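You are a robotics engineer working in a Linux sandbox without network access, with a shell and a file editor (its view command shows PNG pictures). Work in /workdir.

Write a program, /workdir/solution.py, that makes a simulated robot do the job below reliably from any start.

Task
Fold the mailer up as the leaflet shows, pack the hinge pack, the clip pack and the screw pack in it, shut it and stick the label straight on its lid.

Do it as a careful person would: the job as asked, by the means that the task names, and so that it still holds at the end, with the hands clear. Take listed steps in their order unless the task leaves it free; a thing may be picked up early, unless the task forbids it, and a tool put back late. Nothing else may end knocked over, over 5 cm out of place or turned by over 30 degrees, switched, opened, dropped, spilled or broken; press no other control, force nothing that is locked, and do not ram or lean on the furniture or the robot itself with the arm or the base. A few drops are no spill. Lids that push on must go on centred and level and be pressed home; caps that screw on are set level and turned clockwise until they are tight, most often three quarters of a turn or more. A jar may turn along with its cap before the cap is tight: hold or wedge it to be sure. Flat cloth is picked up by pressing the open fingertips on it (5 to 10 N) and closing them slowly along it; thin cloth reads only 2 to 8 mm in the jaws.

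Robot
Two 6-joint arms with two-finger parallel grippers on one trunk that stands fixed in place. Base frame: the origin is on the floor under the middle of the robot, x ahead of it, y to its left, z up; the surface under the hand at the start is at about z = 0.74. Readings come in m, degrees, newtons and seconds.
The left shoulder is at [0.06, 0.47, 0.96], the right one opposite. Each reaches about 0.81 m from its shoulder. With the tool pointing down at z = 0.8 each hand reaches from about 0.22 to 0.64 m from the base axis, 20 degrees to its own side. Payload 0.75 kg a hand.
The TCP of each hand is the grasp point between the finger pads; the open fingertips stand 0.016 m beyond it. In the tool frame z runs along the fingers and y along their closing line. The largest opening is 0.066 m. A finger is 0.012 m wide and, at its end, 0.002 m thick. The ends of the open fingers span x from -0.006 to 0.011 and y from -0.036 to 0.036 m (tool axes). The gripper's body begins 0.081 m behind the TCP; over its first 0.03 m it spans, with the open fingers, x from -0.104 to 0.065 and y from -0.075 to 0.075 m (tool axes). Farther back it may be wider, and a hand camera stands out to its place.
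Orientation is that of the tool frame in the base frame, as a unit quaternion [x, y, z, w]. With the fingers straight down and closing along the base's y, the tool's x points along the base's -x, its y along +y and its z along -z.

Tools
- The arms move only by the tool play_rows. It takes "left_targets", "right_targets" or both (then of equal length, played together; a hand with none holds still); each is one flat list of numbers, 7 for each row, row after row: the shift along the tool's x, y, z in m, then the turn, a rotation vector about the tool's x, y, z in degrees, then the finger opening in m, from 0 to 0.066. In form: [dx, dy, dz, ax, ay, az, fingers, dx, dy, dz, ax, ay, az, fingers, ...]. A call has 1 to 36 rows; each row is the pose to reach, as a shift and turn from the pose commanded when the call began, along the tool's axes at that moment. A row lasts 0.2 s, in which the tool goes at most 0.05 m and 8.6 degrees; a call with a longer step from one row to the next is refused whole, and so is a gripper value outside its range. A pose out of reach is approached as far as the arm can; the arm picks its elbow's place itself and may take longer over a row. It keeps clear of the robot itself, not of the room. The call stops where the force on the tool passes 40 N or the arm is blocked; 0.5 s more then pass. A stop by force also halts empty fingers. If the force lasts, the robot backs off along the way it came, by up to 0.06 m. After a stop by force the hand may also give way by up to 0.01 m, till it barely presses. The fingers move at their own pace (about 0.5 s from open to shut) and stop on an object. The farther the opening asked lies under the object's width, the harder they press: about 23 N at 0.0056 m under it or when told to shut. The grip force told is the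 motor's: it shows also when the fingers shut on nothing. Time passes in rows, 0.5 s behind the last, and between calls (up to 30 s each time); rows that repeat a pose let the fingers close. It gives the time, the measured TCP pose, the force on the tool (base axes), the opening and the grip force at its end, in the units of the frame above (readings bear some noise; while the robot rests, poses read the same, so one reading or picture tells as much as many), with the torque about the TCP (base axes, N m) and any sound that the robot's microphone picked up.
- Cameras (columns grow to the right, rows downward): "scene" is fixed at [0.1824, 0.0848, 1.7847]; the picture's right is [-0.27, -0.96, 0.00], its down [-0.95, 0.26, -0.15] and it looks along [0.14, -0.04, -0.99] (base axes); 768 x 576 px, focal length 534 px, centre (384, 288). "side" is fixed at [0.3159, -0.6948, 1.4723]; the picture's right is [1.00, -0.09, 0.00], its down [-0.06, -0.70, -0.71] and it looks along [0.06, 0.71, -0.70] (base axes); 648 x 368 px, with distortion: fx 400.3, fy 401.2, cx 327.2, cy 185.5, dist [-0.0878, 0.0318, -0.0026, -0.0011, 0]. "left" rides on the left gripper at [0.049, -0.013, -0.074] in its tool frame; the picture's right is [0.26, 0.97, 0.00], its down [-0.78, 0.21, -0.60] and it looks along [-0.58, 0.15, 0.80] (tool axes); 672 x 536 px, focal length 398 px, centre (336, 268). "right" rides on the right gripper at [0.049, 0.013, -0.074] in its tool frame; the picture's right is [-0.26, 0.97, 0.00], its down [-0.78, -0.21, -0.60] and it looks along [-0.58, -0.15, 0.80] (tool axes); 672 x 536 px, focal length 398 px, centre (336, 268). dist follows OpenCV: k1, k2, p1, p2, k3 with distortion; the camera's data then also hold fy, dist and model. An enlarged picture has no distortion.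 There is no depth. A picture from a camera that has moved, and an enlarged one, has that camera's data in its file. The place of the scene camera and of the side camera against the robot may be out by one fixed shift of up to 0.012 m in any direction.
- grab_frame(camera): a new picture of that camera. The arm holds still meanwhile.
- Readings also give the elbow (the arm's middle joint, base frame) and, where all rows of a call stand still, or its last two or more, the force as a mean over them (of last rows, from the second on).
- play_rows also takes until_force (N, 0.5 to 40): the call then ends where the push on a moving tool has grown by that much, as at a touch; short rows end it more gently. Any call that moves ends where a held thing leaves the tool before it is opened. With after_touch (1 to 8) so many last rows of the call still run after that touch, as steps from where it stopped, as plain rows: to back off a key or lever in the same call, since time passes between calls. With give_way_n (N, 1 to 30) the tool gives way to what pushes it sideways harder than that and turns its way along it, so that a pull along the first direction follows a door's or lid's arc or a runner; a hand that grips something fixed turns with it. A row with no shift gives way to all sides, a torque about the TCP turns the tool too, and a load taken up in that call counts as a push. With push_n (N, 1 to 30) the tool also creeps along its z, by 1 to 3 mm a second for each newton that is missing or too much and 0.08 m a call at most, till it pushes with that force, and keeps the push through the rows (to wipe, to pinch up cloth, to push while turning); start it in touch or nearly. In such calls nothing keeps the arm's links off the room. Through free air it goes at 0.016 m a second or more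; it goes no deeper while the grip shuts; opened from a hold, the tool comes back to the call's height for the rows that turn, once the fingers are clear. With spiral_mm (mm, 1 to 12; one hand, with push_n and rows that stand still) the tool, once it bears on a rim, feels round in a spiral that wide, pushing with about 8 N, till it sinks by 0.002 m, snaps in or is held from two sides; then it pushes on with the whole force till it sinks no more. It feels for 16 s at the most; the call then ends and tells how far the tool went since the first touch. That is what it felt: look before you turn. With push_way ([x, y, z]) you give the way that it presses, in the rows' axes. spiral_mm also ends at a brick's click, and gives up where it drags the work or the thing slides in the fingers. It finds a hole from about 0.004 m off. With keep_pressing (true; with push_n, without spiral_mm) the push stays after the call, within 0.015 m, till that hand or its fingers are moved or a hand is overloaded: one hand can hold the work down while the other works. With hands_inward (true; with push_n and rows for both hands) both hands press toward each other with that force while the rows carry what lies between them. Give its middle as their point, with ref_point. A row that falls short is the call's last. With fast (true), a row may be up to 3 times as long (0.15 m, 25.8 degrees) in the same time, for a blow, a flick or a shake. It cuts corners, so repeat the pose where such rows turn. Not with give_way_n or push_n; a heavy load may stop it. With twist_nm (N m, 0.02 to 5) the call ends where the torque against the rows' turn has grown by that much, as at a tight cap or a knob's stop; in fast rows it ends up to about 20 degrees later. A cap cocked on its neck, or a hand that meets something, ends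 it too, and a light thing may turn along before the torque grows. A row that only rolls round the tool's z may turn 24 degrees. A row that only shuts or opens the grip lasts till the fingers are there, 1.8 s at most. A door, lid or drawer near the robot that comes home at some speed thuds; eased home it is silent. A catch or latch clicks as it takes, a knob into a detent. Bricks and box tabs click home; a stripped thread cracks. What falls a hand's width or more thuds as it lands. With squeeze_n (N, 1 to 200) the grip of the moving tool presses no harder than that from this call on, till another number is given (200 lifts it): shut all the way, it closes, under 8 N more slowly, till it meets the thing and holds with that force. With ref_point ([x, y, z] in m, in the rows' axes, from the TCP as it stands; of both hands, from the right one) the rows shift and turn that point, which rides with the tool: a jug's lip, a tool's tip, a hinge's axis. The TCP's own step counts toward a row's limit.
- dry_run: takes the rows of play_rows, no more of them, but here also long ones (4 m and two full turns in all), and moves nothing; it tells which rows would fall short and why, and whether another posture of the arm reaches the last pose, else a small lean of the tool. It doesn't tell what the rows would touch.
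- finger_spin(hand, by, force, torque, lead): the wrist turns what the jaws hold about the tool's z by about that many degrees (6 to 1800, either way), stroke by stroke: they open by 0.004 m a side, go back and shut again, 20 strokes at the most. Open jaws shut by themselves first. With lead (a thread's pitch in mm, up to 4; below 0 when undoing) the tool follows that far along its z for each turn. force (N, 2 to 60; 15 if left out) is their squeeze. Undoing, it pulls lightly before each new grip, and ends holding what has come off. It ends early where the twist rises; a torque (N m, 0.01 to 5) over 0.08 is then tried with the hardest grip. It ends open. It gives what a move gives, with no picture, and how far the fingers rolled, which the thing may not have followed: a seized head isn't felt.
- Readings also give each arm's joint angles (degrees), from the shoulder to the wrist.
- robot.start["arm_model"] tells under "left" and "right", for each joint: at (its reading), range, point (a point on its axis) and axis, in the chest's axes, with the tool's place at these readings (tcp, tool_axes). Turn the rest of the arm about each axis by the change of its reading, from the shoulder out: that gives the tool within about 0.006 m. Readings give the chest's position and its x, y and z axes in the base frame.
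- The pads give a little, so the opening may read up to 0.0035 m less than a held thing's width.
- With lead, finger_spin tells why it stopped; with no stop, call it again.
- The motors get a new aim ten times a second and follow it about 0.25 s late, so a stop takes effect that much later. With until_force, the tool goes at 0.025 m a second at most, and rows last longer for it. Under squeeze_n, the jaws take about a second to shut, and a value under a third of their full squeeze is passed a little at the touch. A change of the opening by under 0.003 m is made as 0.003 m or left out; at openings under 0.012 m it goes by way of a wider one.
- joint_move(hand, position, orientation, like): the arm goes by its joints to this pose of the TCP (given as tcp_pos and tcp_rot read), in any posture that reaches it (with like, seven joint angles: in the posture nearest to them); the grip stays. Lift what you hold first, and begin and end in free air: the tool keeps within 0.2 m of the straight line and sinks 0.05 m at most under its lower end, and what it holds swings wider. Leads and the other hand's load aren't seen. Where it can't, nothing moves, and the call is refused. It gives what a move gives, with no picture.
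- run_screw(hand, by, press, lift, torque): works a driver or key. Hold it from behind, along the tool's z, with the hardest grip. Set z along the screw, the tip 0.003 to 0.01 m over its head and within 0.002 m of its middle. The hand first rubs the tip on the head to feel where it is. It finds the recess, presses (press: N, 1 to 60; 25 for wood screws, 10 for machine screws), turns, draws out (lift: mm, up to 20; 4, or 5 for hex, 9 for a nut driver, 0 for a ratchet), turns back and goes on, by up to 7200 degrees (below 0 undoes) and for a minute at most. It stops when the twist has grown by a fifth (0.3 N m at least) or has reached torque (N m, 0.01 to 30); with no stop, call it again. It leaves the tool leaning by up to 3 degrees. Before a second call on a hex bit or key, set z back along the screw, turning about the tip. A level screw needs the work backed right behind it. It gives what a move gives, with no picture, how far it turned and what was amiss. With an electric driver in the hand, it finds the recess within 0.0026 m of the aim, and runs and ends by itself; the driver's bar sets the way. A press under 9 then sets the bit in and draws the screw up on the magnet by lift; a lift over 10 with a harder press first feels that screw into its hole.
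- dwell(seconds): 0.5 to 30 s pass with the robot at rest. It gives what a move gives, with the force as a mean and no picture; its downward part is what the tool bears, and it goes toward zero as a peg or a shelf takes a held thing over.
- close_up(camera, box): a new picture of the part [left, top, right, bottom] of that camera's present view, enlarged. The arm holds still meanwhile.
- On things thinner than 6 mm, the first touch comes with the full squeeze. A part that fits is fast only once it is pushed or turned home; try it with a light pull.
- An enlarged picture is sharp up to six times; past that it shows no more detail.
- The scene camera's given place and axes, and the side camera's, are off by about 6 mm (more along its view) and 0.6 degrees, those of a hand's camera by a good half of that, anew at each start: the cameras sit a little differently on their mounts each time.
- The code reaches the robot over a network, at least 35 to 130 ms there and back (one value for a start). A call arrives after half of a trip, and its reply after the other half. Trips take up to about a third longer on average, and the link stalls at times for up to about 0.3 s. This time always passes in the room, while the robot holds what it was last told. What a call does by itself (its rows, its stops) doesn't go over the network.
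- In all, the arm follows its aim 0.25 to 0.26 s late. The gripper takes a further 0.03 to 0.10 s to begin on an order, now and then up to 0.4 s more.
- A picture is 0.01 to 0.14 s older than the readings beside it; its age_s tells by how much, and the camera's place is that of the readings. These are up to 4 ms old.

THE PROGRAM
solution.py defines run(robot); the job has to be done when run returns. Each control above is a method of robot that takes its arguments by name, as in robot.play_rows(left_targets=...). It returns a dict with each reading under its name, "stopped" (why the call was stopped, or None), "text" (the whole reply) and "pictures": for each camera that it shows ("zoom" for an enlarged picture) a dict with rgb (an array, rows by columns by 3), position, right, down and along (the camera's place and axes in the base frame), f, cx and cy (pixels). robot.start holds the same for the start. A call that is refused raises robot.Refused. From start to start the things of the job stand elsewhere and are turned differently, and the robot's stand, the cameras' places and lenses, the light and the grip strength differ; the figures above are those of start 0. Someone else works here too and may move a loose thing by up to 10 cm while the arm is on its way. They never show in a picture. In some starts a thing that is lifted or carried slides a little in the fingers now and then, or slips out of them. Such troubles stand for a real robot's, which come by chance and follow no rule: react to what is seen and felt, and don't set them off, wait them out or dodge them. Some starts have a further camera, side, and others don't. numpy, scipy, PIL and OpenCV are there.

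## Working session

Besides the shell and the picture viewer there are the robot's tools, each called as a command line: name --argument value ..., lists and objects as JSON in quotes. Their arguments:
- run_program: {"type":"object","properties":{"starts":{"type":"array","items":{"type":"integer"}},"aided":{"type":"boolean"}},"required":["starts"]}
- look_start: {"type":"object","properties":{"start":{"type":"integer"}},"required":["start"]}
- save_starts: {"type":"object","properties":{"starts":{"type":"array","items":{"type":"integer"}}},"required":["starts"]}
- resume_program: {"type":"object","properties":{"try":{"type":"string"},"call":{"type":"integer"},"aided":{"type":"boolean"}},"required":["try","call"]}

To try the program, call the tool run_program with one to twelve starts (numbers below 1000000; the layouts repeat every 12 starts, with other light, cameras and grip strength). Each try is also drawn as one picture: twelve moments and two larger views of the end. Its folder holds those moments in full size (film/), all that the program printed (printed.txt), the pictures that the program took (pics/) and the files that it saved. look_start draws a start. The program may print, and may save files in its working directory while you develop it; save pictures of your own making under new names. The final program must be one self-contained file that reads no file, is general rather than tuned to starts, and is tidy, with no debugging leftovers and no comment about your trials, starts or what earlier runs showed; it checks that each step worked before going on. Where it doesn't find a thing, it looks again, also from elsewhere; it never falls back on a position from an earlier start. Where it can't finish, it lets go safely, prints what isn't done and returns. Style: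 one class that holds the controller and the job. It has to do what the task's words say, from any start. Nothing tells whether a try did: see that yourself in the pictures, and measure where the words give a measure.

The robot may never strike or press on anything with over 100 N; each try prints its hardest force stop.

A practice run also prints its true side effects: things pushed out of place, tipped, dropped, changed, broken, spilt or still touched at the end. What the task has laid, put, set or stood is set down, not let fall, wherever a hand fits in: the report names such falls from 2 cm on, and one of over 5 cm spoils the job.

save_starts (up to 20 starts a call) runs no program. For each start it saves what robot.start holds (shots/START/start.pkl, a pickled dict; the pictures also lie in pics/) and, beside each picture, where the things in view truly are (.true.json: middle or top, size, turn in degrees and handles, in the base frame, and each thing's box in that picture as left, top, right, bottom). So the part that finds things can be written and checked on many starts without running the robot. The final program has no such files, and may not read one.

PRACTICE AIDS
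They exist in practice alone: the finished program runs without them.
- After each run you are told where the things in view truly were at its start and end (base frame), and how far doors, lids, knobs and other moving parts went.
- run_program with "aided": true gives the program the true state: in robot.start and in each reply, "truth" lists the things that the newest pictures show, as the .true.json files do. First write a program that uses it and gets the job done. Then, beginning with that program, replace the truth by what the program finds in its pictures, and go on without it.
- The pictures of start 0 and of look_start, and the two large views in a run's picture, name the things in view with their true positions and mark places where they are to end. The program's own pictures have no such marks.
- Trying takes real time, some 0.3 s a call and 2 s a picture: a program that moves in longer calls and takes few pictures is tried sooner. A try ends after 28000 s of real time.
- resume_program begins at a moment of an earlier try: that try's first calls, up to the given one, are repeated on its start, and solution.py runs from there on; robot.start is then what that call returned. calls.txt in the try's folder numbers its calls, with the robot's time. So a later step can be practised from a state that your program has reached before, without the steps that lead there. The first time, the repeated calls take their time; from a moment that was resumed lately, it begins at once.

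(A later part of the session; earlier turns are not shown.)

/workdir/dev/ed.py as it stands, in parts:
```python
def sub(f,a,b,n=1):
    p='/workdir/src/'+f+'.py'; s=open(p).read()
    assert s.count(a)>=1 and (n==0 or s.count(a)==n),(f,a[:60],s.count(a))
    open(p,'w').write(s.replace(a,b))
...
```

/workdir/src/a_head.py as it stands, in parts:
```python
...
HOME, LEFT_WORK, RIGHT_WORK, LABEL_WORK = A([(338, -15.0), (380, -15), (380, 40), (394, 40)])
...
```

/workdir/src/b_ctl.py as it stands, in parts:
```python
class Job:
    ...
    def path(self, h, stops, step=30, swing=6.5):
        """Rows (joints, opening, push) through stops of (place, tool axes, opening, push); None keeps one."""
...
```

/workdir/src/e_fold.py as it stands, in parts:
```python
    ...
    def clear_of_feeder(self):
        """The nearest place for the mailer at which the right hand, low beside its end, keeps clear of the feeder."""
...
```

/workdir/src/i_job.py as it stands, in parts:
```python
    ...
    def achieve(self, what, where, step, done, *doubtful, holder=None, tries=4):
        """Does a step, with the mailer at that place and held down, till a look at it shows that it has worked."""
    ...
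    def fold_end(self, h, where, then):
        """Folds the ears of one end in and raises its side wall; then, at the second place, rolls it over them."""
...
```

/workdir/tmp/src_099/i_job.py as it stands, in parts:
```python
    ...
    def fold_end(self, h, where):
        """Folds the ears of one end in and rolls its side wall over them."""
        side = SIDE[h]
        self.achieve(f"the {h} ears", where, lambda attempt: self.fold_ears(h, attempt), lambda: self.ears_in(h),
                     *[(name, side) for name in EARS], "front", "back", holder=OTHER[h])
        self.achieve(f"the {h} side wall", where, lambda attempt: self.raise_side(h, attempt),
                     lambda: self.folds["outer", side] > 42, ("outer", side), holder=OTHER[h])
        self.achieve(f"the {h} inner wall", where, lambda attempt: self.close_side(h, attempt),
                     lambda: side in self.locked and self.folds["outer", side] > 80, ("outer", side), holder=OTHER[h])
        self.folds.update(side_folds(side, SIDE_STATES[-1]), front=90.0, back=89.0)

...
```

```bash
cd /workdir && wc -l src/*.py && cat src/i_job.py
```

```text
   352 src/a_head.py
   272 src/b_ctl.py
   220 src/c_cal.py
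   166 src/c_see.py
   135 src/d_place.py
   139 src/dev.py
   236 src/e_fold.py
   179 src/f_pack.py
   111 src/g_shut.py
   125 src/h_label.py
    67 src/i_job.py
    16 src/z_run.py
  2018 total

    # ------------------------------------------------------------------ the job
    def achieve(self, what, where, step, done, *doubtful, holder=None, tries=4):
        """Does a step, with the mailer at that place and held down, till a look at it shows that it has worked."""
        def held_step():
            self.bring(where)
            if holder:
                self.hold_end(holder)
                self.ang('held', holder)
            step(attempt)
            if holder:
                self.release(holder, up=max(40, 85 - self.aim(holder)[0][2]))

        self.todo = what
        for attempt in self.attempts(what, tries):
            self.venture(held_step)
            self.look(*doubtful)
            if done():
                return
        raise Trouble(f"{tries} tries did not do it")

    def fold_end(self, h, where, then):
        """Folds the ears of one end in and raises its side wall; then, at the second place, rolls it over them."""
        side = SIDE[h]
        self.achieve(f"the {h} ears", where, lambda attempt: self.fold_ears(h, attempt), lambda: self.ears_in(h),
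                     *[(name, side) for name in EARS], "front", "back", holder=OTHER[h])
        self.achieve(f"the {h} side wall", where, lambda attempt: self.raise_side(h, attempt),
                     lambda: self.folds["outer", side] > 42, ("outer", side), holder=OTHER[h])
        self.achieve(f"the {h} inner wall", then, lambda attempt: self.close_side(h, attempt),
                     lambda: side in self.locked and self.folds["outer", side] > 80, ("outer", side), holder=OTHER[h])
        self.folds.update(side_folds(side, SIDE_STATES[-1]), front=90.0, back=89.0)

    def fold_tray(self):
        self.achieve("raising the lid", HOME, self.lift_back, lambda: self.folds["back"] > 25, "back")
        self.achieve("the front wall", LEFT_WORK, self.raise_front, lambda: self.folds["front"] > 84, "front")
        self.achieve("the back wall", LEFT_WORK, self.crease_back, lambda: self.folds["back"] > 83, "back")
        self.fold_end("left", LEFT_WORK, LEFT_WORK)
        self.fold_end("right", self.clear_of_feeder(), RIGHT_WORK)

    def pack(self, name):
        def done():
            self.locate(name)
            return name in self.laid and self.stowed(name)

        self.locate(name)
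        self.achieve(f"the {name}", RIGHT_WORK, lambda _: self.stow("left", name), done, tries=6)

    def shut(self):
        self.achieve("the tuck flap", RIGHT_WORK, lambda attempt: self.crease_tuck("left", 116 + 5 * attempt),
                     lambda: self.look_aside("tuck", 45, 170, 50) > 50, holder="right")
        for h in HANDS:
            self.achieve(f"the {h} wing", RIGHT_WORK, lambda attempt: self.crease_wing(h, 170 + 2 * attempt),
                         lambda: self.folds["wing", SIDE[h]] > 78, ("wing", SIDE[h]))
        self.achieve("shutting the lid", RIGHT_WORK, lambda attempt: self.shut_lid("left", attempt),
                     self.lid_is_shut, "lid")

    def work(self):
        self.get_ready()
        self.view_room()
        self.make_room()
        self.fold_tray()
        for name in PACKS:
            self.pack(name)
        self.shut()
        self.achieve("the label", LABEL_WORK, lambda _: self.stick_label(), self.labelled)
        self.achieve("pressing the label down", LABEL_WORK, lambda _: self.dab_label("left"), self.lid_is_shut)
        self.park(*HANDS)
```

```bash
cd /workdir && cat src/e_fold.py
```

```text
    # ------------------------------------------------------------------ ways of folding
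    def give(self, h, way):
        """How many mm the fingertips yield to each newton along that way."""
        axes, points, tip, _ = chain(h, self.goal[h])
        levers = np.cross(axes, tip - points) @ turn("z", self.yaw) @ way
        return (levers ** 2 / STIFFNESS).sum() / 1000

    def swing(self, h, stops, within=1.5, most=5):
        """Follows stops along a flap's arc, then pushes on along it till the fingertips are at the last one."""
        self.go(h, *stops, step=10)
        way, push, more = unit(stops[-1][0] - stops[-2][0]), self.push[h], 0
        for _ in range(5):
            short = -self.lag(h) @ way
            if abs(short) < within or not -1.5 < more < most:
                break
            more = np.clip(more + 0.8 * short / self.give(h, way), -1.5, most)
            print('  more', round(short, 1), round(more, 1))
            self.go(h, (None, None, None, push + more * way), (None,))

    def stroke(self, h, panel, keys, angle, push=1):
        """The stop of a stroke at that angle of the panel's crease."""
        keys = A(keys, float)
        x, y, z, azimuth, pitch, roll, opening, force = (np.interp(angle, keys[:, 0], column) for column in keys.T[1:])
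        point, tool = posed(h, (x, y, z), azimuth, pitch, roll)
        axes, shift, _ = panels({**self.folds, panel: angle})[panel]
        across = tool[:, 1] * np.sign(tool[2, 1])
        return axes @ point + shift + opening / 2 * across, tool, opening, push * force * axes[:, 2]

    def fold(self, h, panel, keys, start, end, step=5):
        """Takes a panel from its rest to that angle, holds it while the crease sets and lets it spring back."""
        self.swing(h, [self.stroke(h, panel, keys, a, np.clip((a - start) / 30, 0, 1))
                       for a in np.linspace(start, end, 2 + int((end - start) / step))])
        self.call("dwell", seconds=9)
        self.show('held', h); self.ang()
        rest = SET * end
        self.go(h, *[self.stroke(h, panel, keys, a, max(0, a - rest) / (end - rest))
                     for a in np.arange(end, rest - 15, -8)], step=15)
        self.folds[panel] = rest
        if panel in ("front", "back") and end > 140:        # the flat ears were bent back on the side walls
            self.folds.update({(panel + " ear", side): -20.0 for side in (-1, 1)})

    def push_over(self, h, panel, keys, end, lead, step=5):
        """Folds a panel with shut fingers that come up behind it from `lead` away."""
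        start = self.folds[panel] - 4
        place, tool, _, push = self.stroke(h, panel, keys, start)
        place = place - lead * unit(push)
        self.fly(**{h: (place - 70 * tool[:, 2], tool, 0)})
        self.go(h, (place,), step=20)
        self.settle(h, within=2.5)
        self.fold(h, panel, keys, start, end, step)
        self.back_off(h, 70)

    def crank(self, h, edge, tool, radius, angle, force, lift, aside=0):
        """Lifts a flat flap by its edge: the lower pad is pushed against it and takes it along on its arc."""
        across = tool[:, 1] * np.sign(tool[2, 1])
        edge, inward = edge + 33 * across, unit(across * [1, 1, 0])
        self.fly(**{h: (edge - 9 * inward + 30 * UP, tool, 66)})
        self.go(h, (edge - 9 * inward + 6 * UP,), step=13)
        self.settle(h, within=1.2)
        self.go(h, (edge - 8 * inward,), (None, None, None, -4 * UP), step=3)
        foot = edge + self.lag(h)[2] * UP
        self.go(h, *[(foot - 8 * (1 - u) * inward, None, None, 3 * u * inward - 1.5 * UP) for u in (0.25, 0.5, 0.75, 1)])
        if self.lag(h) @ inward < -3:       # the tip has stuck on the table
            self.go(h, (foot + UP, None, None, 2 * inward), (None,), (foot,))
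        self.go(h, (None, None, None, 3 * inward - 5 * UP), (None,))
        self.go(h, (None, None, None, force * (inward + aside) - 4 * UP), (None, None, None, force * (inward + aside)))
        met, top, stops = self.lag(h) @ inward, np.radians(angle), []
        if met > 9:
            raise Trouble("the finger missed a flap's edge")
        for a in np.r_[1.5 / radius, np.linspace(3 / radius, top, int(radius * top / 2.5))]:
            radial, along = np.cos(a) * inward - np.sin(a) * UP, np.cos(a) * UP + np.sin(a) * inward
            stops.append((foot + (max(met, 0) + radius) * inward - radius * radial, None, None,
                          force * min(1, 1.75 - 1.5 * a) * (radial + aside) + lift * min(4 * a, 1) * along))
        self.go(h, *stops)
        print('crank', force, (foot - edge)[2].round(1), round(met, 1), self.lag(h))
        self.go(h, (None, None, None, 0 * UP), (self.aim(h)[0] * UP + (edge - 9 * inward) * [1, 1, 0],), step=15)

    def slip_under(self, h, place, tool, length):
        """Sets the lower finger on the table and slides it that far inward under a raised edge, to that place."""
        start = place + [length * SIDE[h], 0, 0]
        self.fly(**{h: (start + [7 * SIDE[h], 0, 21], tool, 66)})
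        self.go(h, (start + 7 * UP,), step=15)
        self.settle(h, within=1.5)
        self.go(h, (start,), (None, None, None, -3 * UP), step=4)
        self.go(h, (place + self.lag(h)[2] * UP, None, None, [-SIDE[h], 0, -0.3]), step=4)

    def back_off(self, h, length=60):
        """Draws a hand back along its fingers."""
        place, tool = self.aim(h)
        self.go(h, (None, None, None, 0 * UP), (place - length * tool[:, 2],))

    # ------------------------------------------------------------------ the walls
    def lift_back(self, attempt):
        """Gets a finger under the left wing and turns lid and back wall up like a page."""
        if attempt == 2 or not self.folds["wing", -1]:
            self.press(22, right=(A([70, 180, 3.0]), pointing(170, 60)))
            self.crank("left", *posed("left", (132.7, 180, 0), 180, 82, 90), 45, 34, 4.5, 1.3)
            self.folds["wing", -1] = 14
            self.release("right")
        self.press(22, right=(A([25, -22, 6.0]), pointing(90, 55), 66))
        self.ang('cranked', 'left')
        place, tool = self.stroke("left", "back", PAGE, 0)[:2]
        self.slip_under("left", place + [-3, 0, -9], tool, 26)
        self.ang('under', 'left')
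        self.fold("left", "back", PAGE, 0, 88)
        self.back_off("left")
        self.release("right")

    def crease_back(self, attempt):
        """Pushes the raised lid over from behind, so that the back wall is left standing."""
        self.press(22, right=(A([202, -10, 6.0]), pointing(180, 84, 180), 66))
        if self.folds["back"] < 66:
            self.push_over("left", "back", BACK, 128, 7)
        self.push_over("left", "back", BACK_LOW, 151 + 2 * min(attempt, 2), 8)
        self.release("right")

    def raise_front(self, attempt):
        """Lifts the front wall by its edge if it lies flat, and pushes it over so that it is left standing."""
        self.press(22, right=(A([71, 22, 3.0]), pointing(174, 45, 93)))
        if self.folds["front"] < 15:
            self.crank("left", *posed("left", (-57, -109, 0), 90, 79, 90), 55, 45, 6.5, 2.4, A([0.1, 0, 0]))
            self.folds["front"] = 22
            self.ang('cranked')
        start = max(24, self.folds["front"] - 7)
        place, tool = self.stroke("left", "front", FRONT, start)[:2]
        self.fly(left=(place + [0, -13, 45], tool, 66))
        self.go("left", (place + [0, -13, 0],), step=15)
        self.settle("left")
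        self.go("left", (place,), step=5)
        self.fold("left", "front", FRONT, start, 152 + 4 * (start > 66))
        self.go("left", (self.aim("left")[0] + [0, -5, 50],))
        self.release("right", up=15)

    def ears_in(self, h):
        return all(self.folds[name, SIDE[h]] > 72 for name in EARS) and min(self.folds["front"], self.folds["back"]) > 84

    def fold_ears(self, h, attempt):
        """Pushes the ears of one end in, low down where their walls give least, and sets the walls upright again."""
        for name in EARS:
            ear = name, SIDE[h]
            if self.folds[ear] <= 72:
                self.push_over(h, ear, EARS[name], 149 + 4 * attempt, 10 if self.folds[ear] > 10 else 24, 8)
        for wall in NUDGE:
            if not self.locked or self.folds[wall] <= 84:
                self.nudge(h, wall)

    def nudge(self, h, wall):
        """Pushes a wall upright again; folding an ear leans it outward."""
        stops = [self.stroke(h, wall, NUDGE[wall], angle, 0.5) for angle in range(62, 101, 4)]
        place, tool = stops[0][:2]
        self.fly(**{h: (place - 60 * tool[:, 2], tool, 0)})
        self.go(h, *stops, (None,), (None,), step=15)
        self.show('nudged', h); self.ang()
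        self.go(h, *[(*stop[:3], 0 * UP) for stop in stops[-3::-2]], step=15)
        self.back_off(h)

    def side_stops(self, h, keys):
        """The stops of a stroke across a side's creases."""
        stops = []
        for x, z, pitch, opening, push_x, push_z in keys:
            place, tool = posed(h, (x, -17, z), 180, pitch, -90)
            tool = turn("x", 5) @ tool
            stops.append((place + opening / 2 * tool[:, 1] * np.sign(SIDE[h] * tool[0, 1]), tool, opening,
                          A([SIDE[h] * push_x, 0, push_z])))
        return stops

    def clear_of_feeder(self):
        """The nearest place for the mailer at which the right hand, low beside its end, keeps clear of the feeder."""
        place, tool = self.stroke("right", ("outer", 1), OUTER, 0)[:2]
        for where in RIGHT_WORK + np.outer(range(0, 81, 10), [0, 1]):
            if clearance((self.room - [*where, self.table]) @ turn("z", -90), place + [30, 0, 0], tool, 66) > 24:
                break
        print('aside', where)
        return where

    def raise_side(self, h, attempt):
        """Gets a finger under a side, stands it up and turns its top over the ears, so that both creases are set."""
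        outer, top, inner = side_folds(SIDE[h], SIDE_STATES[0])
        if self.folds[outer] + self.folds[top] + self.folds[inner] < 22:
            self.crank(h, *posed(h, (212.7, -8, 0), 180, 82, -90), 59, 45, 4 + min(attempt, 2) / 2, 1.1)
        self.ang('cranked')
        self.slip_under(h, *self.stroke(h, outer, OUTER, 0)[:2], 30)
        self.ang('under')
        self.go(h, *[self.stroke(h, outer, OUTER, angle) for angle in range(5, 91, 5)])
        self.ang('upright')
        self.folds[outer] = 90
        for angles in ((0, 12, 24, 36), (46, 56, 66, 76, 86)):
            self.swing(h, [self.stroke(h, top, TOP, angle) for angle in angles])
            self.ang('top')
        self.call("dwell", seconds=5)
        self.go(h, *[self.stroke(h, top, TOP, angle, 0) for angle in (70, 45)])
        self.go(h, (self.aim(h)[0] + [20 * SIDE[h], 0, 50],), step=15)
        self.folds.update(side_folds(SIDE[h], (50, 42, 18)))

    def roll_side(self, h, again):
        """Turns the inner wall over and down, and pinches it to the outer wall till its tabs are over the slots."""
        tip = spot(self.folds, ("inner", SIDE[h]), 212.7 * SIDE[h], 0)
        stops = self.side_stops(h, (ROLL_LOW if again and tip[2] < 78 and abs(tip[0]) < 100 else ROLL_HIGH) + ROLL)
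        print('tip', tip)
        self.fly(**{h: stops[0][:3]})
        self.go(h, *stops[1:-4], step=7)
        self.ang('rolled')
        self.go(h, *stops[-4:], step=4)
        self.ang('down')
        for stop in self.side_stops(h, PINCH):
            self.go(h, stop, (None,), squeeze_n=20)
        self.ang('pinched')
        self.go(h, (None, None, 0), (None,), squeeze_n=5)
        self.go(h, (None, None, 0, -16 * UP), *[(None,)] * 5)
        self.ang('pushed')
        self.go(h, (None, None, None, 0 * UP), (None,), (None, None, 30), (None,), (self.aim(h)[0] + 70 * UP,))
        self.folds.update({(name, SIDE[h]): 90.0 for name in ("front ear", "back ear", "outer", "top", "inner")})

    def lock_side(self, h, force):
        """Presses on a rolled wall so that its tabs click into the floor."""
        place, tool = posed(h, (93, -14, 60), 180, 80, -90)
        self.fly(**{h: (place + 22 * UP, turn("x", 5) @ tool, 0)})
        self.go(h, (place + 10 * UP,))
        self.settle(h, within=1.2)
        self.go(h, (place,), (place - 2 * UP, None, None, -force * UP), *[(None,)] * 4, step=4)
        self.ang('locked')
        self.release(h, up=60)

    def close_side(self, h, attempt):
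        """Rolls a raised side over the ears and locks it; if its two tabs weren't heard, it is pressed once more."""
        standing = self.folds["outer", SIDE[h]] > 80
        self.locked.discard(SIDE[h])
        if not standing:
            self.clicks = 0
            if not self.locked:
                self.nudge(h, "back")
            self.roll_side(h, attempt > 0)
        self.lock_side(h, 20 if standing else 15)
        print('clicks', self.clicks)
        if standing or self.clicks >= 2:
            self.locked.add(SIDE[h])
```

```bash
cd /workdir && cat src/d_place.py
```

```text
    # ------------------------------------------------------------------ placing the blank
    def press(self, force, inward=0, height=30, **poses):
        """Comes down on (place, tool axes[, opening]) and keeps pressing there."""
        self.fly(**{h: (p[0] + height * UP, p[1], p[2] if len(p) > 2 else 0) for h, p in poses.items()})
        self.play({h: self.path(h, [(p[0] + [0, 0, 8],)], 13) for h, p in poses.items()})
        self.settle(*poses)
        self.play({h: self.path(h, [(p[0],), (None, None, None, inward - force * UP)]) for h, p in poses.items()})
        for _ in range(3):
            sunk = {h: self.lag(h)[2] for h in poses if self.lag(h)[2] < -2.5}
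            if not sunk:
                return
            if any(self.pose(h)[0][2] < poses[h][0][2] - 12 for h in sunk):
                break
            self.play({h: self.path(h, [(self.aim(h)[0] + [0, 0, depth],)]) for h, depth in sunk.items()})
        raise Trouble("a hand finds nothing to press on")

    def release(self, *hands, up=30):
        """Takes the push off, parts the fingers, which may have caught the card, and lifts the hands."""
        self.play({h: self.path(h, [(None, None, None, 0 * UP), (None, None, max(10, self.grip[h])), (None,),
                                    (self.aim(h)[0] + up * UP,)], 15) for h in hands})

    def fingertip_for(self, h, track):
        """The steepest tool axes with which a hand can follow these places over the table, or None."""
        if self.world(track)[:, 0].min() < 270:
            return None
        tools = (pointing(55 * SIDE[h] - self.yaw, pitch, 30 * SIDE[h]) for pitch in (85, 72, 60))
        return next((tool for tool in tools if all(self.easy(h, place, tool) for place in track)), None)

    def plan_drag(self):
        """Tracks and tool axes for two fingertips that drag the flat blank a stretch towards its home."""
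        middle, rest = A([0, 62, 0.0]), wrap(-90 - self.yaw)
        spots = A([(x, y, 3) for x in range(-200, 201, 20) for y in range(-90, 241, 20)
                   if cv2.pointPolygonTest(OUTLINE.astype(np.float32), (x, y), True) > 16])
        for most, farthest in ((65, 150), (45, 150), (30, 100), (15, 80), (0, 50)):
            angle = np.clip(rest, -most, most)
            goal = [*HOME, 0] + turn("z", -90) @ middle - [55 * min(1, abs(rest - angle) / 20), 0, -self.table]
            shift = self.local(goal) - middle
            shift *= min(1, farthest / (norm(shift) + 1e-6))
            tracks = np.stack([middle + u * shift + (spots - middle) @ turn("z", u * angle).T for u in np.linspace(0, 1, 5)], 1)
            options = [[(track, tool) for track in tracks for tool in [self.fingertip_for(h, track)] if tool is not None]
                       for h in HANDS]
            pairs = sorted(product(*options), key=lambda pair: (
                abs(norm(pair[0][0][0] - pair[1][0][0]) - 240) + 0.5 * norm(pair[0][0][0] + pair[1][0][0] - 2 * middle)
                + 400 * (pair[0][1][2, 2] + pair[1][1][2, 2])))
            for (left, left_tool), (right, right_tool) in pairs:
                if (self.world(left) - self.world(right))[:, 1].min() > 110 and all(
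                        clearance(a + HAND @ left_tool.T, b, right_tool) > 32 for a, b in zip(left, right)):
                    return {"left": (left, left_tool), "right": (right, right_tool)}
        raise Trouble("the blank is out of reach")

    def drag(self, tracks, force=12):
        """Presses fingertips on the card and slides it along their tracks."""
        self.press(force, **{h: (track[0], tool) for h, (track, tool) in tracks.items()})
        count = int(max(norm(np.diff(track, axis=0)).max() for track, _ in tracks.values()) / 10) + 1
        plans = {}
        for h, (track, _) in tracks.items():
            track = track - track[0] + self.aim(h)[0]
            places = np.vstack([np.linspace(a, b, count + 1)[1:] for a, b in zip(track, track[1:])])
            ways = np.repeat(np.diff(track, axis=0), count, 0)
            pushes = 0.3 * force * ways / (norm(ways)[:, None] + 2) - [0, 0, force]
            plans[h] = self.path(h, [(place, None, None, push) for place, push in zip(places, pushes)])
        self.play(plans)
        for _ in range(3):
            lags = {h: self.lag(h) * [1, 1, 0] for h in tracks if norm(self.lag(h)[:2]) > 3}
            more = {h: min(force / 7, 0.8 * norm(lag) / self.give(h, unit(lag))) * unit(lag) for h, lag in lags.items()}
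            if more:
                self.play({h: self.path(h, [(None, None, None, self.push[h] - more[h]), (None,)]) for h in more})
        self.release(*tracks)

    def end_spot(self, h):
        """Where, and with what tool axes, shut fingers can press on their own end of the mailer.

        On a rolled wall the fingers stand side by side: one under the other would dig into its top."""
        if self.folds["inner", SIDE[h]] > 80:
            return posed(h, (86, -28, 61), 180, 28)
        return self.floor_spot(h)

    def floor_spot(self, h):
        flat = max(self.folds[name, SIDE[h]] for name in ("outer", *EARS)) < 30
        place, tool = posed(h, (80 if flat else 45, -14, 3), 180, 78, -90)
        return place, turn("x", 6) @ tool

    def hold_end(self, h):
        """Holds the mailer down at the hand's own end: by its floor, astride a rolled wall where there is room.

        Once it is packed, it is held by that wall's top."""
        if self.folds["inner", SIDE[h]] <= 80 or abs(self.origin[1]) > 70:
            self.press(18, **{h: self.floor_spot(h)})
        elif any(map(self.in_mailer, self.packs)):
            self.press(16, inward=[-1.3 * SIDE[h], 0, 0], **{h: (*self.end_spot(h), 30)})
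        else:
            place, tool = posed(h, (103, -14, 3), 180, 90, -90)
            self.press(20, height=75, **{h: (place, turn("x", 6) @ tool, 60)})

    def bring(self, goal):
        """Slides the mailer till it lies square at that place; it takes two hands to turn it or once it is packed."""
        for _ in range(4):
            shift, angle = self.local([*goal, self.table]), wrap(-90 - self.yaw)
            if norm(shift) < 14 and abs(angle) < 6.5:
                return
            if abs(angle) > 4 or any(map(self.in_mailer, self.packs)):
                spots, angle = {h: self.end_spot(h) for h in HANDS}, np.clip(angle, -25, 25)
            else:
                h = "left" if self.origin[1] + goal[1] > 30 else "right"
                spots, angle = {h: posed(h, (15, -12, 3), 150, 84, -120)}, 0
            self.drag({h: (A([u * shift + turn("z", u * angle) @ place for u in (0, 0.5, 1)]),
                           turn("z", angle) @ tool) for h, (place, tool) in spots.items()})
            carried = {name: self.local(self.packs[name][0]) for name in self.packs if self.in_mailer(name)}
            self.origin, self.yaw = self.world(shift), self.yaw + angle
            self.packs.update({name: (self.world(foot), self.packs[name][1] + angle, self.packs[name][2]) for name, foot in carried.items()})
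            self.look()

    def at_home(self):
        return norm(self.origin[:2] - HOME) < 9 and abs(wrap(self.yaw + 90)) < 3

    def get_ready(self):
        """Calibrates hands and cameras on the flat blank and brings it before the robot, lid away."""
        self.find_blank()
        for _ in range(5):
            before, at_home = self.world(OUTLINE @ np.eye(2, 3)), self.at_home()
            views = self.survey()
            view = self.find_blank()
            if norm(self.world(OUTLINE @ np.eye(2, 3)) - before).max() > 3:
                continue
            good = self.calibrate(views)
            self.fix_scene(view)
            if good and at_home:
                return
            for _ in range(10):
                if self.at_home():
                    break
                self.venture(lambda: self.drag(self.plan_drag()))
                self.find_blank()
        raise Trouble("the blank could not be placed and measured")
```

```bash
cd /workdir && python3 - <<'E'
import sys
sys.path.insert(0,'dev')
from ed import *
sub('i_job','''    def fold_end(self, h, where, then):
        """Folds the ears of one end in and raises its side wall; then, at the second place, rolls it over them."""''','''    def fold_end(self, h, where, roomy):
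        """Folds the ears of one end in, raises its side wall at the roomy place and rolls it over them."""''')
sub('i_job','''self.achieve(f"the {h} side wall", where,''','''self.achieve(f"the {h} side wall", roomy,''')
sub('i_job','''self.achieve(f"the {h} inner wall", then,''','''self.achieve(f"the {h} inner wall", where,''')
sub('i_job','''self.fold_end("right", self.clear_of_feeder(), RIGHT_WORK)''','''self.fold_end("right", RIGHT_WORK, self.clear_of_feeder())''')
sub('d_place','abs(angle) < 6.5','abs(angle) < 5.5')
E
./b.sh dev/full.py && cat dev/full.py && cat src/z_run.py && cat src/g_shut.py && cat src/f_pack.py
```

```text
17:16:19
def main(robot):
    finish(Dev(robot))

    def finish(self):
        """Does the job; where it cannot be finished, lets go and tells what is left."""
        try:
            self.work()
        except Trouble as trouble:
            print(f"Not done: {self.todo} and all that follows ({trouble}).")
            self.let_go()
            with suppress(Trouble):
                self.park(*HANDS)
        else:
            print("The mailer is folded, packed, shut and labelled.")


def run(robot):
    Job(robot).finish()

    # ------------------------------------------------------------------ the lid
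    def crease_wing(self, h, angle):
        """Pushes a wing over while the other hand, astride the front wall, presses on the floor."""
        holder, stops = OTHER[h], []
        for y, z, pitch in ((-62, 85, 72), (-61, 28, 75), (-65, 13, 86), (-66, 3, 90)):
            place, tool = posed(holder, (0, y, z), 90, pitch, 82)
            stops.append((place, turn("y", 7 * SIDE[holder]) @ tool, 56))
        self.fly(**{holder: stops[0]})
        self.settle(holder, within=3)
        self.go(holder, *stops[1:3], step=15)
        self.settle(holder, within=1.5)
        self.go(holder, stops[3], (None, None, None, -22 * UP), step=6)
        self.ang('held')
        self.push_over(h, ("wing", SIDE[h]), WING, angle, 14, 7)
        self.go(holder, (None, None, None, 0 * UP), *stops[2::-1], step=15)

    def crease_tuck(self, h, angle):
        """Clamps the tuck flap by its corner and turns it about its crease."""
        def stop(angle, opening, back=0):
            axes, shift, _ = panels({**self.folds, "tuck": angle})["tuck"]
            place, tool = posed(h, (52, 238, 1.5), 208, 0, -90)
            return axes @ (place - back * tool[:, 2]) + shift, axes @ tool, opening

        start, rest = self.folds["tuck"], SET * angle
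        self.fly(**{h: stop(start, 36, 60)})
        self.go(h, stop(start, 36), step=20)
        self.settle(h, within=1.5)
        self.go(h, stop(start, 0), (None,), squeeze_n=12)
        self.ang('clamped')
        self.go(h, *[(*stop(a, 0), [0, 0.8, 0]) for a in np.linspace(start, angle, 20)[1:]])
        self.call("dwell", seconds=4)
        self.ang('tuck')
        self.go(h, *[(*stop(a, 0), 0 * UP) for a in np.linspace(angle, rest, 8)[1:]])
        self.go(h, stop(rest, 26), (None,), stop(rest, 26, 60))
        self.folds["tuck"] = rest

    def shut_stops(self, h, keys):
        stops = []
        for lid, y, pitch, opening, push_y, push_z in keys:
            tool = turn("y", 14 * SIDE[h]) @ pointing(90, pitch, -90 * SIDE[h])
            far = spot({"back": 91, "lid": lid - 1}, "lid", -8 * SIDE[h], y, 0)
            stops.append((far - opening / 2 * tool[:, 1] * np.sign(tool[1, 1]), tool, opening, A([0, push_y, push_z])))
        return stops

    def pinch_stop(self, h, lid, tuck):
        """The stop at which the fingertips hold lid and tuck flap at these angles."""
        folds = {"back": 91, "lid": lid - 1, "tuck": tuck}
        _, y, z = spot(folds, "lid", 0, 176, 0) - spot(folds, "tuck", 0, 254, 0)
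        pitch = 92 - np.degrees(np.arctan2(z, y))
        return self.shut_stops(h, [(lid, 176, pitch, min(66, np.hypot(y, z)), -0.2, -0.3 - (lid - 46) / 12)])[0]

    def tuck_in(self, h, most):
        """Tips the lid forward and pinches the tuck flap in, to that angle, as it nears the front wall.

        Till then the other hand holds the mailer by its side wall's top, in front of the wing."""
        holder, tipped = OTHER[h], self.folds["lid"] > 35
        self.press(16, inward=[-1.3 * SIDE[holder], 0, 0], **{holder: (*posed(holder, (90, -32, 61), 180, 24), 28)})
        self.ang('held')
        stops = self.shut_stops(h, STRADDLE[1:2] if tipped else TIP_LID)
        self.fly(**{h: (stops[0][0] + 55 * UP, *stops[0][1:3])})
        self.go(h, stops[0], step=20)
        for stop in stops[1:]:
            self.go(h, stop, step=8)
            if self.lag(h)[2] > 14:
                raise Trouble("the lid does not go down")
        if not tipped:
            self.call("dwell", seconds=8)
            self.ang('tipped')
        self.go(h, *self.shut_stops(h, STRADDLE[2:] if tipped else STRADDLE), step=12)
        self.ang('rest')
        for tuck in np.linspace(72, most, 8):
            place, tool, opening, push = self.pinch_stop(h, 47, tuck)
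            self.go(h, (place, tool, None, push), (place, tool, opening), squeeze_n=20)
        self.ang('pinched')
        self.go(h, self.pinch_stop(h, 54, most), self.pinch_stop(h, 61, most), step=5)
        self.ang('61')
        self.release(holder, up=8)
        self.back_off(holder)
        self.ang('free')
        self.go(h, self.pinch_stop(h, 66, most - 3), self.pinch_stop(h, 70, most - 10), step=5)
        self.ang('70')

    def shut_lid(self, h, attempt):
        """Gets the tuck flap behind the front wall and presses the lid home."""
        stops = self.shut_stops(h, PRESS_LID)
        if self.folds["lid"] < 68:
            self.tuck_in(h, 128 + 4 * attempt)
        else:
            stops = stops[2:]
            self.fly(**{h: (stops[0][0] + 50 * UP, *stops[0][1:3])})
        self.go(h, *stops, step=5)
        self.call("dwell", seconds=8)
        self.ang('shut')
        self.release(h, up=50)
        self.folds.update(LID_STATES[-1])

    def look_aside(self, panel, y, z, pitch):
        """Measures a crease from the left side, as a view from above does not show how high its panel stands."""
        self.fly(left=(*posed("left", (190, y, z), 180, pitch), 66))
        self.call("dwell", seconds=0.5)
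        frame = self.origin, self.yaw
        self.fit(self.hand_view("left"), [panel])
        self.origin, self.yaw = frame
        return self.folds[panel]

    def lid_is_shut(self):
        self.folds.update(LID_STATES[-1])
        self.look_aside("lid", -25, 135, 55)
        self.look()
        return self.folds["lid"] > 82

    # ------------------------------------------------------------------ the packs
    def find_pack(self, view, name):
        """Where a view shows a pack: its foot in the base frame, its yaw and its size as it lies; or None."""
        channel, least, (length, width, height), _ = PACKS[name]
        own = view.soft[..., channel]
        mask = (own - np.delete(view.soft, channel, 2).max(2)) / (own + 20) > least
        mask = cv2.morphologyEx(mask.astype(np.uint8), cv2.MORPH_CLOSE, np.ones((7, 7), np.uint8))
        ways, found = A([turn("z", angle)[:2, 0] for angle in range(0, 360, 10)]).T, []
        for blob in cv2.findContours(mask, cv2.RETR_EXTERNAL, cv2.CHAIN_APPROX_SIMPLE)[0]:
            pixels = cv2.convexHull(blob)[:, 0] + 0.5
            outline = view.point(pixels, self.table + height)
            middle, area = outline.mean(0), cv2.contourArea(outline[:, :2].astype(np.float32))
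            ahead = (middle - view.place) @ view.axes[:, 2] > 0
            if not (ahead and 0.25 < area / (length * width) < 3 and 170 < middle[0] < 760 and abs(middle[1]) < 640):
                continue
            scale = norm(middle - view.place) / view.f
            for size, yaw in product(A([(length, width, height), (length, height, width)]), (0, 60, 120)):
                def misfit(x):
                    corners = (CUBE * size) @ turn("z", x[2]).T + [x[0], x[1], self.table]
                    return scale * ((view.pixel(corners) @ ways).max(0) - (pixels @ ways).max(0) - 0.5)
                fit = least_squares(misfit, [*middle[:2], yaw], loss="cauchy", f_scale=1.5, max_nfev=30)
                found.append((fit.cost + 25 * (size[2] > height), A([*fit.x[:2], self.table]), fit.x[2], size))
        self.cost = min(found, key=lambda f: f[0])[0] if found else None
        return min(found, key=lambda f: f[0])[1:] if found else None

    def locate(self, name):
        """Notes where a pack lies, by the scene camera or else by the left hand's from several places."""
        for view in self.looks("left", (400, 570), (430, 150), (300, 300), (430, 400), (280, 500), (330, 0)):
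            seen = self.find_pack(view, name)
            if seen and not view.hand:
                seen = self.find_pack(self.scene_view(seen[0], 300), name)
            if seen:
                self.packs[name] = seen
                print('locate', name, seen, self.cost)
                return
        raise Trouble(f"the {name} is not to be seen")

    def still_there(self, h, name, place, tool):
        """Brings a hand over a place on a pack and measures the pack from there; tells whether it lay as expected."""
        foot, yaw, _ = self.packs[name]
        self.fly(**{h: (place + 62 * UP + 12 * tool[:, 0], tool, 66)})
        self.call("dwell", seconds=0.5)
        seen = self.find_pack(self.hand_view(h), name)
        if seen is None:
            raise Trouble(f"the {name} is not where it was")
        self.packs[name] = seen
        print('seen', name, seen, self.cost, seen[0] - foot)
        return norm(seen[0] - foot) < 14 and abs(wrap(seen[1] - yaw, 180)) < 20

    def pack_top(self, name):
        """Points on a pack's top, in the base frame."""
        foot, yaw, size = self.packs[name]
        return foot + (PACK_TOP * size) @ turn("z", yaw).T

    def in_mailer(self, name):
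        return (abs(self.local(self.packs[name][0])[:2]) < [90, 54]).all()

    def stowed(self, name):
        """Whether a pack lies at its place in the mailer and leaves room for wings and tuck flap."""
        top = self.local(self.pack_top(name))[:, :2]
        return (abs(top - [0, 10]) < [82, 46]).all() and norm(top.mean(0) - PACKS[name][3]) < 16

    def plan_slide(self, h, name):
        """Track and tool axes for a fingertip that slides a pack: in the mailer to its place, else to a free spot."""
        foot, _, size = self.packs[name]
        start, points = self.local(foot) + size * UP, self.obstacles(h, name)
        if self.in_mailer(name):
            tracks = [np.linspace(start, [*PACKS[name][3], start[2]], 3) + 3 * UP]
        else:
            tracks = [np.linspace(start, self.local([x, y, self.table + size[2]]), 5)
                      for x in range(320, 561, 20) for y in range(290, 471, 20)]
        track = min(tracks, key=lambda track: norm(track[-1] - start) + 4 * sum(
            max(0, 65 - norm(points - place).min()) for place in track[1:]))
        tools = [pointing(azimuth - self.yaw, pitch, 180) for pitch in (78, 62) for azimuth in (-35, 0, -70, 35, -105)]
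        return track, max(tools, key=lambda tool: min(
            min(20, clearance(points, place, tool)) - 30 * (not self.easy(h, place, tool)) for place in track))

    def slide_pack(self, h, name):
        track, tool = self.plan_slide(h, name)
        if not self.in_mailer(name) and not self.still_there(h, name, track[0] - 10 * UP, tool):
            raise Trouble(f"the {name} has been moved")
        print('slide', name, self.world(track[0]), self.world(track[-1]))
        self.drag({h: self.plan_slide(h, name)}, 6)

    def make_room(self):
        """Slides packs aside that lie where the mailer's left end is to be folded."""
        self.todo = "making room"
        for name in PACKS:
            self.locate(name)
        for name in PACKS:
            for _ in range(5):
                if not (abs(self.pack_top(name)[:, :2] - [430, 0]) < [140, 234]).all(1).any():
                    break
                self.venture(lambda: self.slide_pack("left", name))
                self.park("left")
                self.locate(name)

    def grasp_for(self, h, name):
        """Fingertip place and tool axes with which a hand can take a pack by its long sides, or None."""
        foot, yaw, size = self.packs[name]
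        place, points = self.local(foot) + (size[2] - 11 + 3 * self.in_mailer(name)) * UP, self.obstacles(h, name)

        def ease(tool):
            joints = [self.solve(h, place + way, tool) for way in (0, 62 * UP + 12 * tool[:, 0])]
            if any(q is None for q in joints):
                return -1
            return min(12, clearance(points, place, tool, size[1] + 20), *(min(q[2] - 20, q[4] - 10, 175 - abs(q[5])) for q in joints))

        tool = max((pointing(yaw - self.yaw + flip, pitch, 180) for pitch in (72, 81, 62) for flip in (0, 180)), key=ease)
        return (place, tool) if ease(tool) > 3 else None

    def holding(self, h, name):
        if abs(self.opening(h) + 1.5 - self.packs[name][2][1]) > 5:
            raise Trouble(f"the {name} is not in the fingers")

    def close_in(self, h, name):
        """Brings a hand over a pack and checks its place from there; gives the grasp, or None if there is none."""
        for _ in range(4):
            grasp = self.grasp_for(h, name)
            if grasp is None or self.still_there(h, name, *grasp):
                return self.grasp_for(h, name)
        raise Trouble(f"the {name} keeps moving")

    def take_pack(self, h, name, place, tool):
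        """Grips a pack gently and lifts it clear."""
        self.fly(**{h: (place + 26 * UP, tool, self.packs[name][2][1] + 20)})
        self.settle(h, within=1.5)
        self.go(h, (place,), step=10)
        if self.lag(h)[2] > 4:
            raise Trouble(f"a finger came down on the {name}")
        self.go(h, (None, None, 0), (None,), (None,), squeeze_n=12)
        self.holding(h, name)
        self.go(h, (place + (34 + 42 * self.in_mailer(name)) * UP,), step=12)
        self.holding(h, name)

    def carry_pack(self, h, name):
        """Carries a pack to beside the mailer, where the hand has room to turn."""
        joints = [self.goal[h]] + [row[0] for row in self.route(h, A([270 * SIDE[h], -45, 55]), pointing(90, 88, 180), 0, name)]
        self.play({h: [(a + (b - a) * k / 3, 0, 0 * UP) for a, b in zip(joints, joints[1:]) for k in (1, 2, 3)]})
        self.holding(h, name)

    def put_pack(self, h, name):
        """Sets a pack down at its place in the mailer, the hand leaning off the side wall."""
        (x, y), size = PACKS[name][3], self.packs[name][2]
        place, tool = A([x, y, size[2] - 8 + abs(x) / 12]), turn("y", -x / 4) @ pointing(90, 72, 180)
        above = place + 68 * UP + [0, -16, 0]
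        self.go(h, ([180 * SIDE[h], -40, above[2] + 6], pointing(90, 82, 180)), step=20)
        self.holding(h, name)
        self.check_place()
        self.go(h, (above, tool), step=20)
        self.holding(h, name)
        self.go(h, (place + 24 * UP,), step=15)
        self.settle(h, within=1.2)
        self.go(h, (place,), (None, None, None, -3 * UP), step=6)
        self.holding(h, name)
        self.go(h, (None, None, size[1] + 6, 0 * UP), (None,))
        self.go(h, (place - 25 * tool[:, 2],), (above + 15 * UP,), step=12)

    def set_down(self, h):
        """Lowers what a hand may hold till it bears on something."""
        while self.grip[h] == 0 and self.opening(h) > 10 and self.aim(h)[0][2] > 9 and self.lag(h)[2] < 5:
            self.go(h, (self.aim(h)[0] - 6 * UP,))

    def stow(self, h, name):
        """Puts a pack into the mailer, or slides it if the fingers have no room round it."""
        self.laid.discard(name)
        grasp = self.close_in(h, name)
        if grasp is None:
            self.slide_pack(h, name)
        else:
            try:
                self.take_pack(h, name, *grasp)
                self.carry_pack(h, name)
                self.put_pack(h, name)
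            except Trouble:
                self.set_down(h)
                raise
        self.laid.add(name)
```

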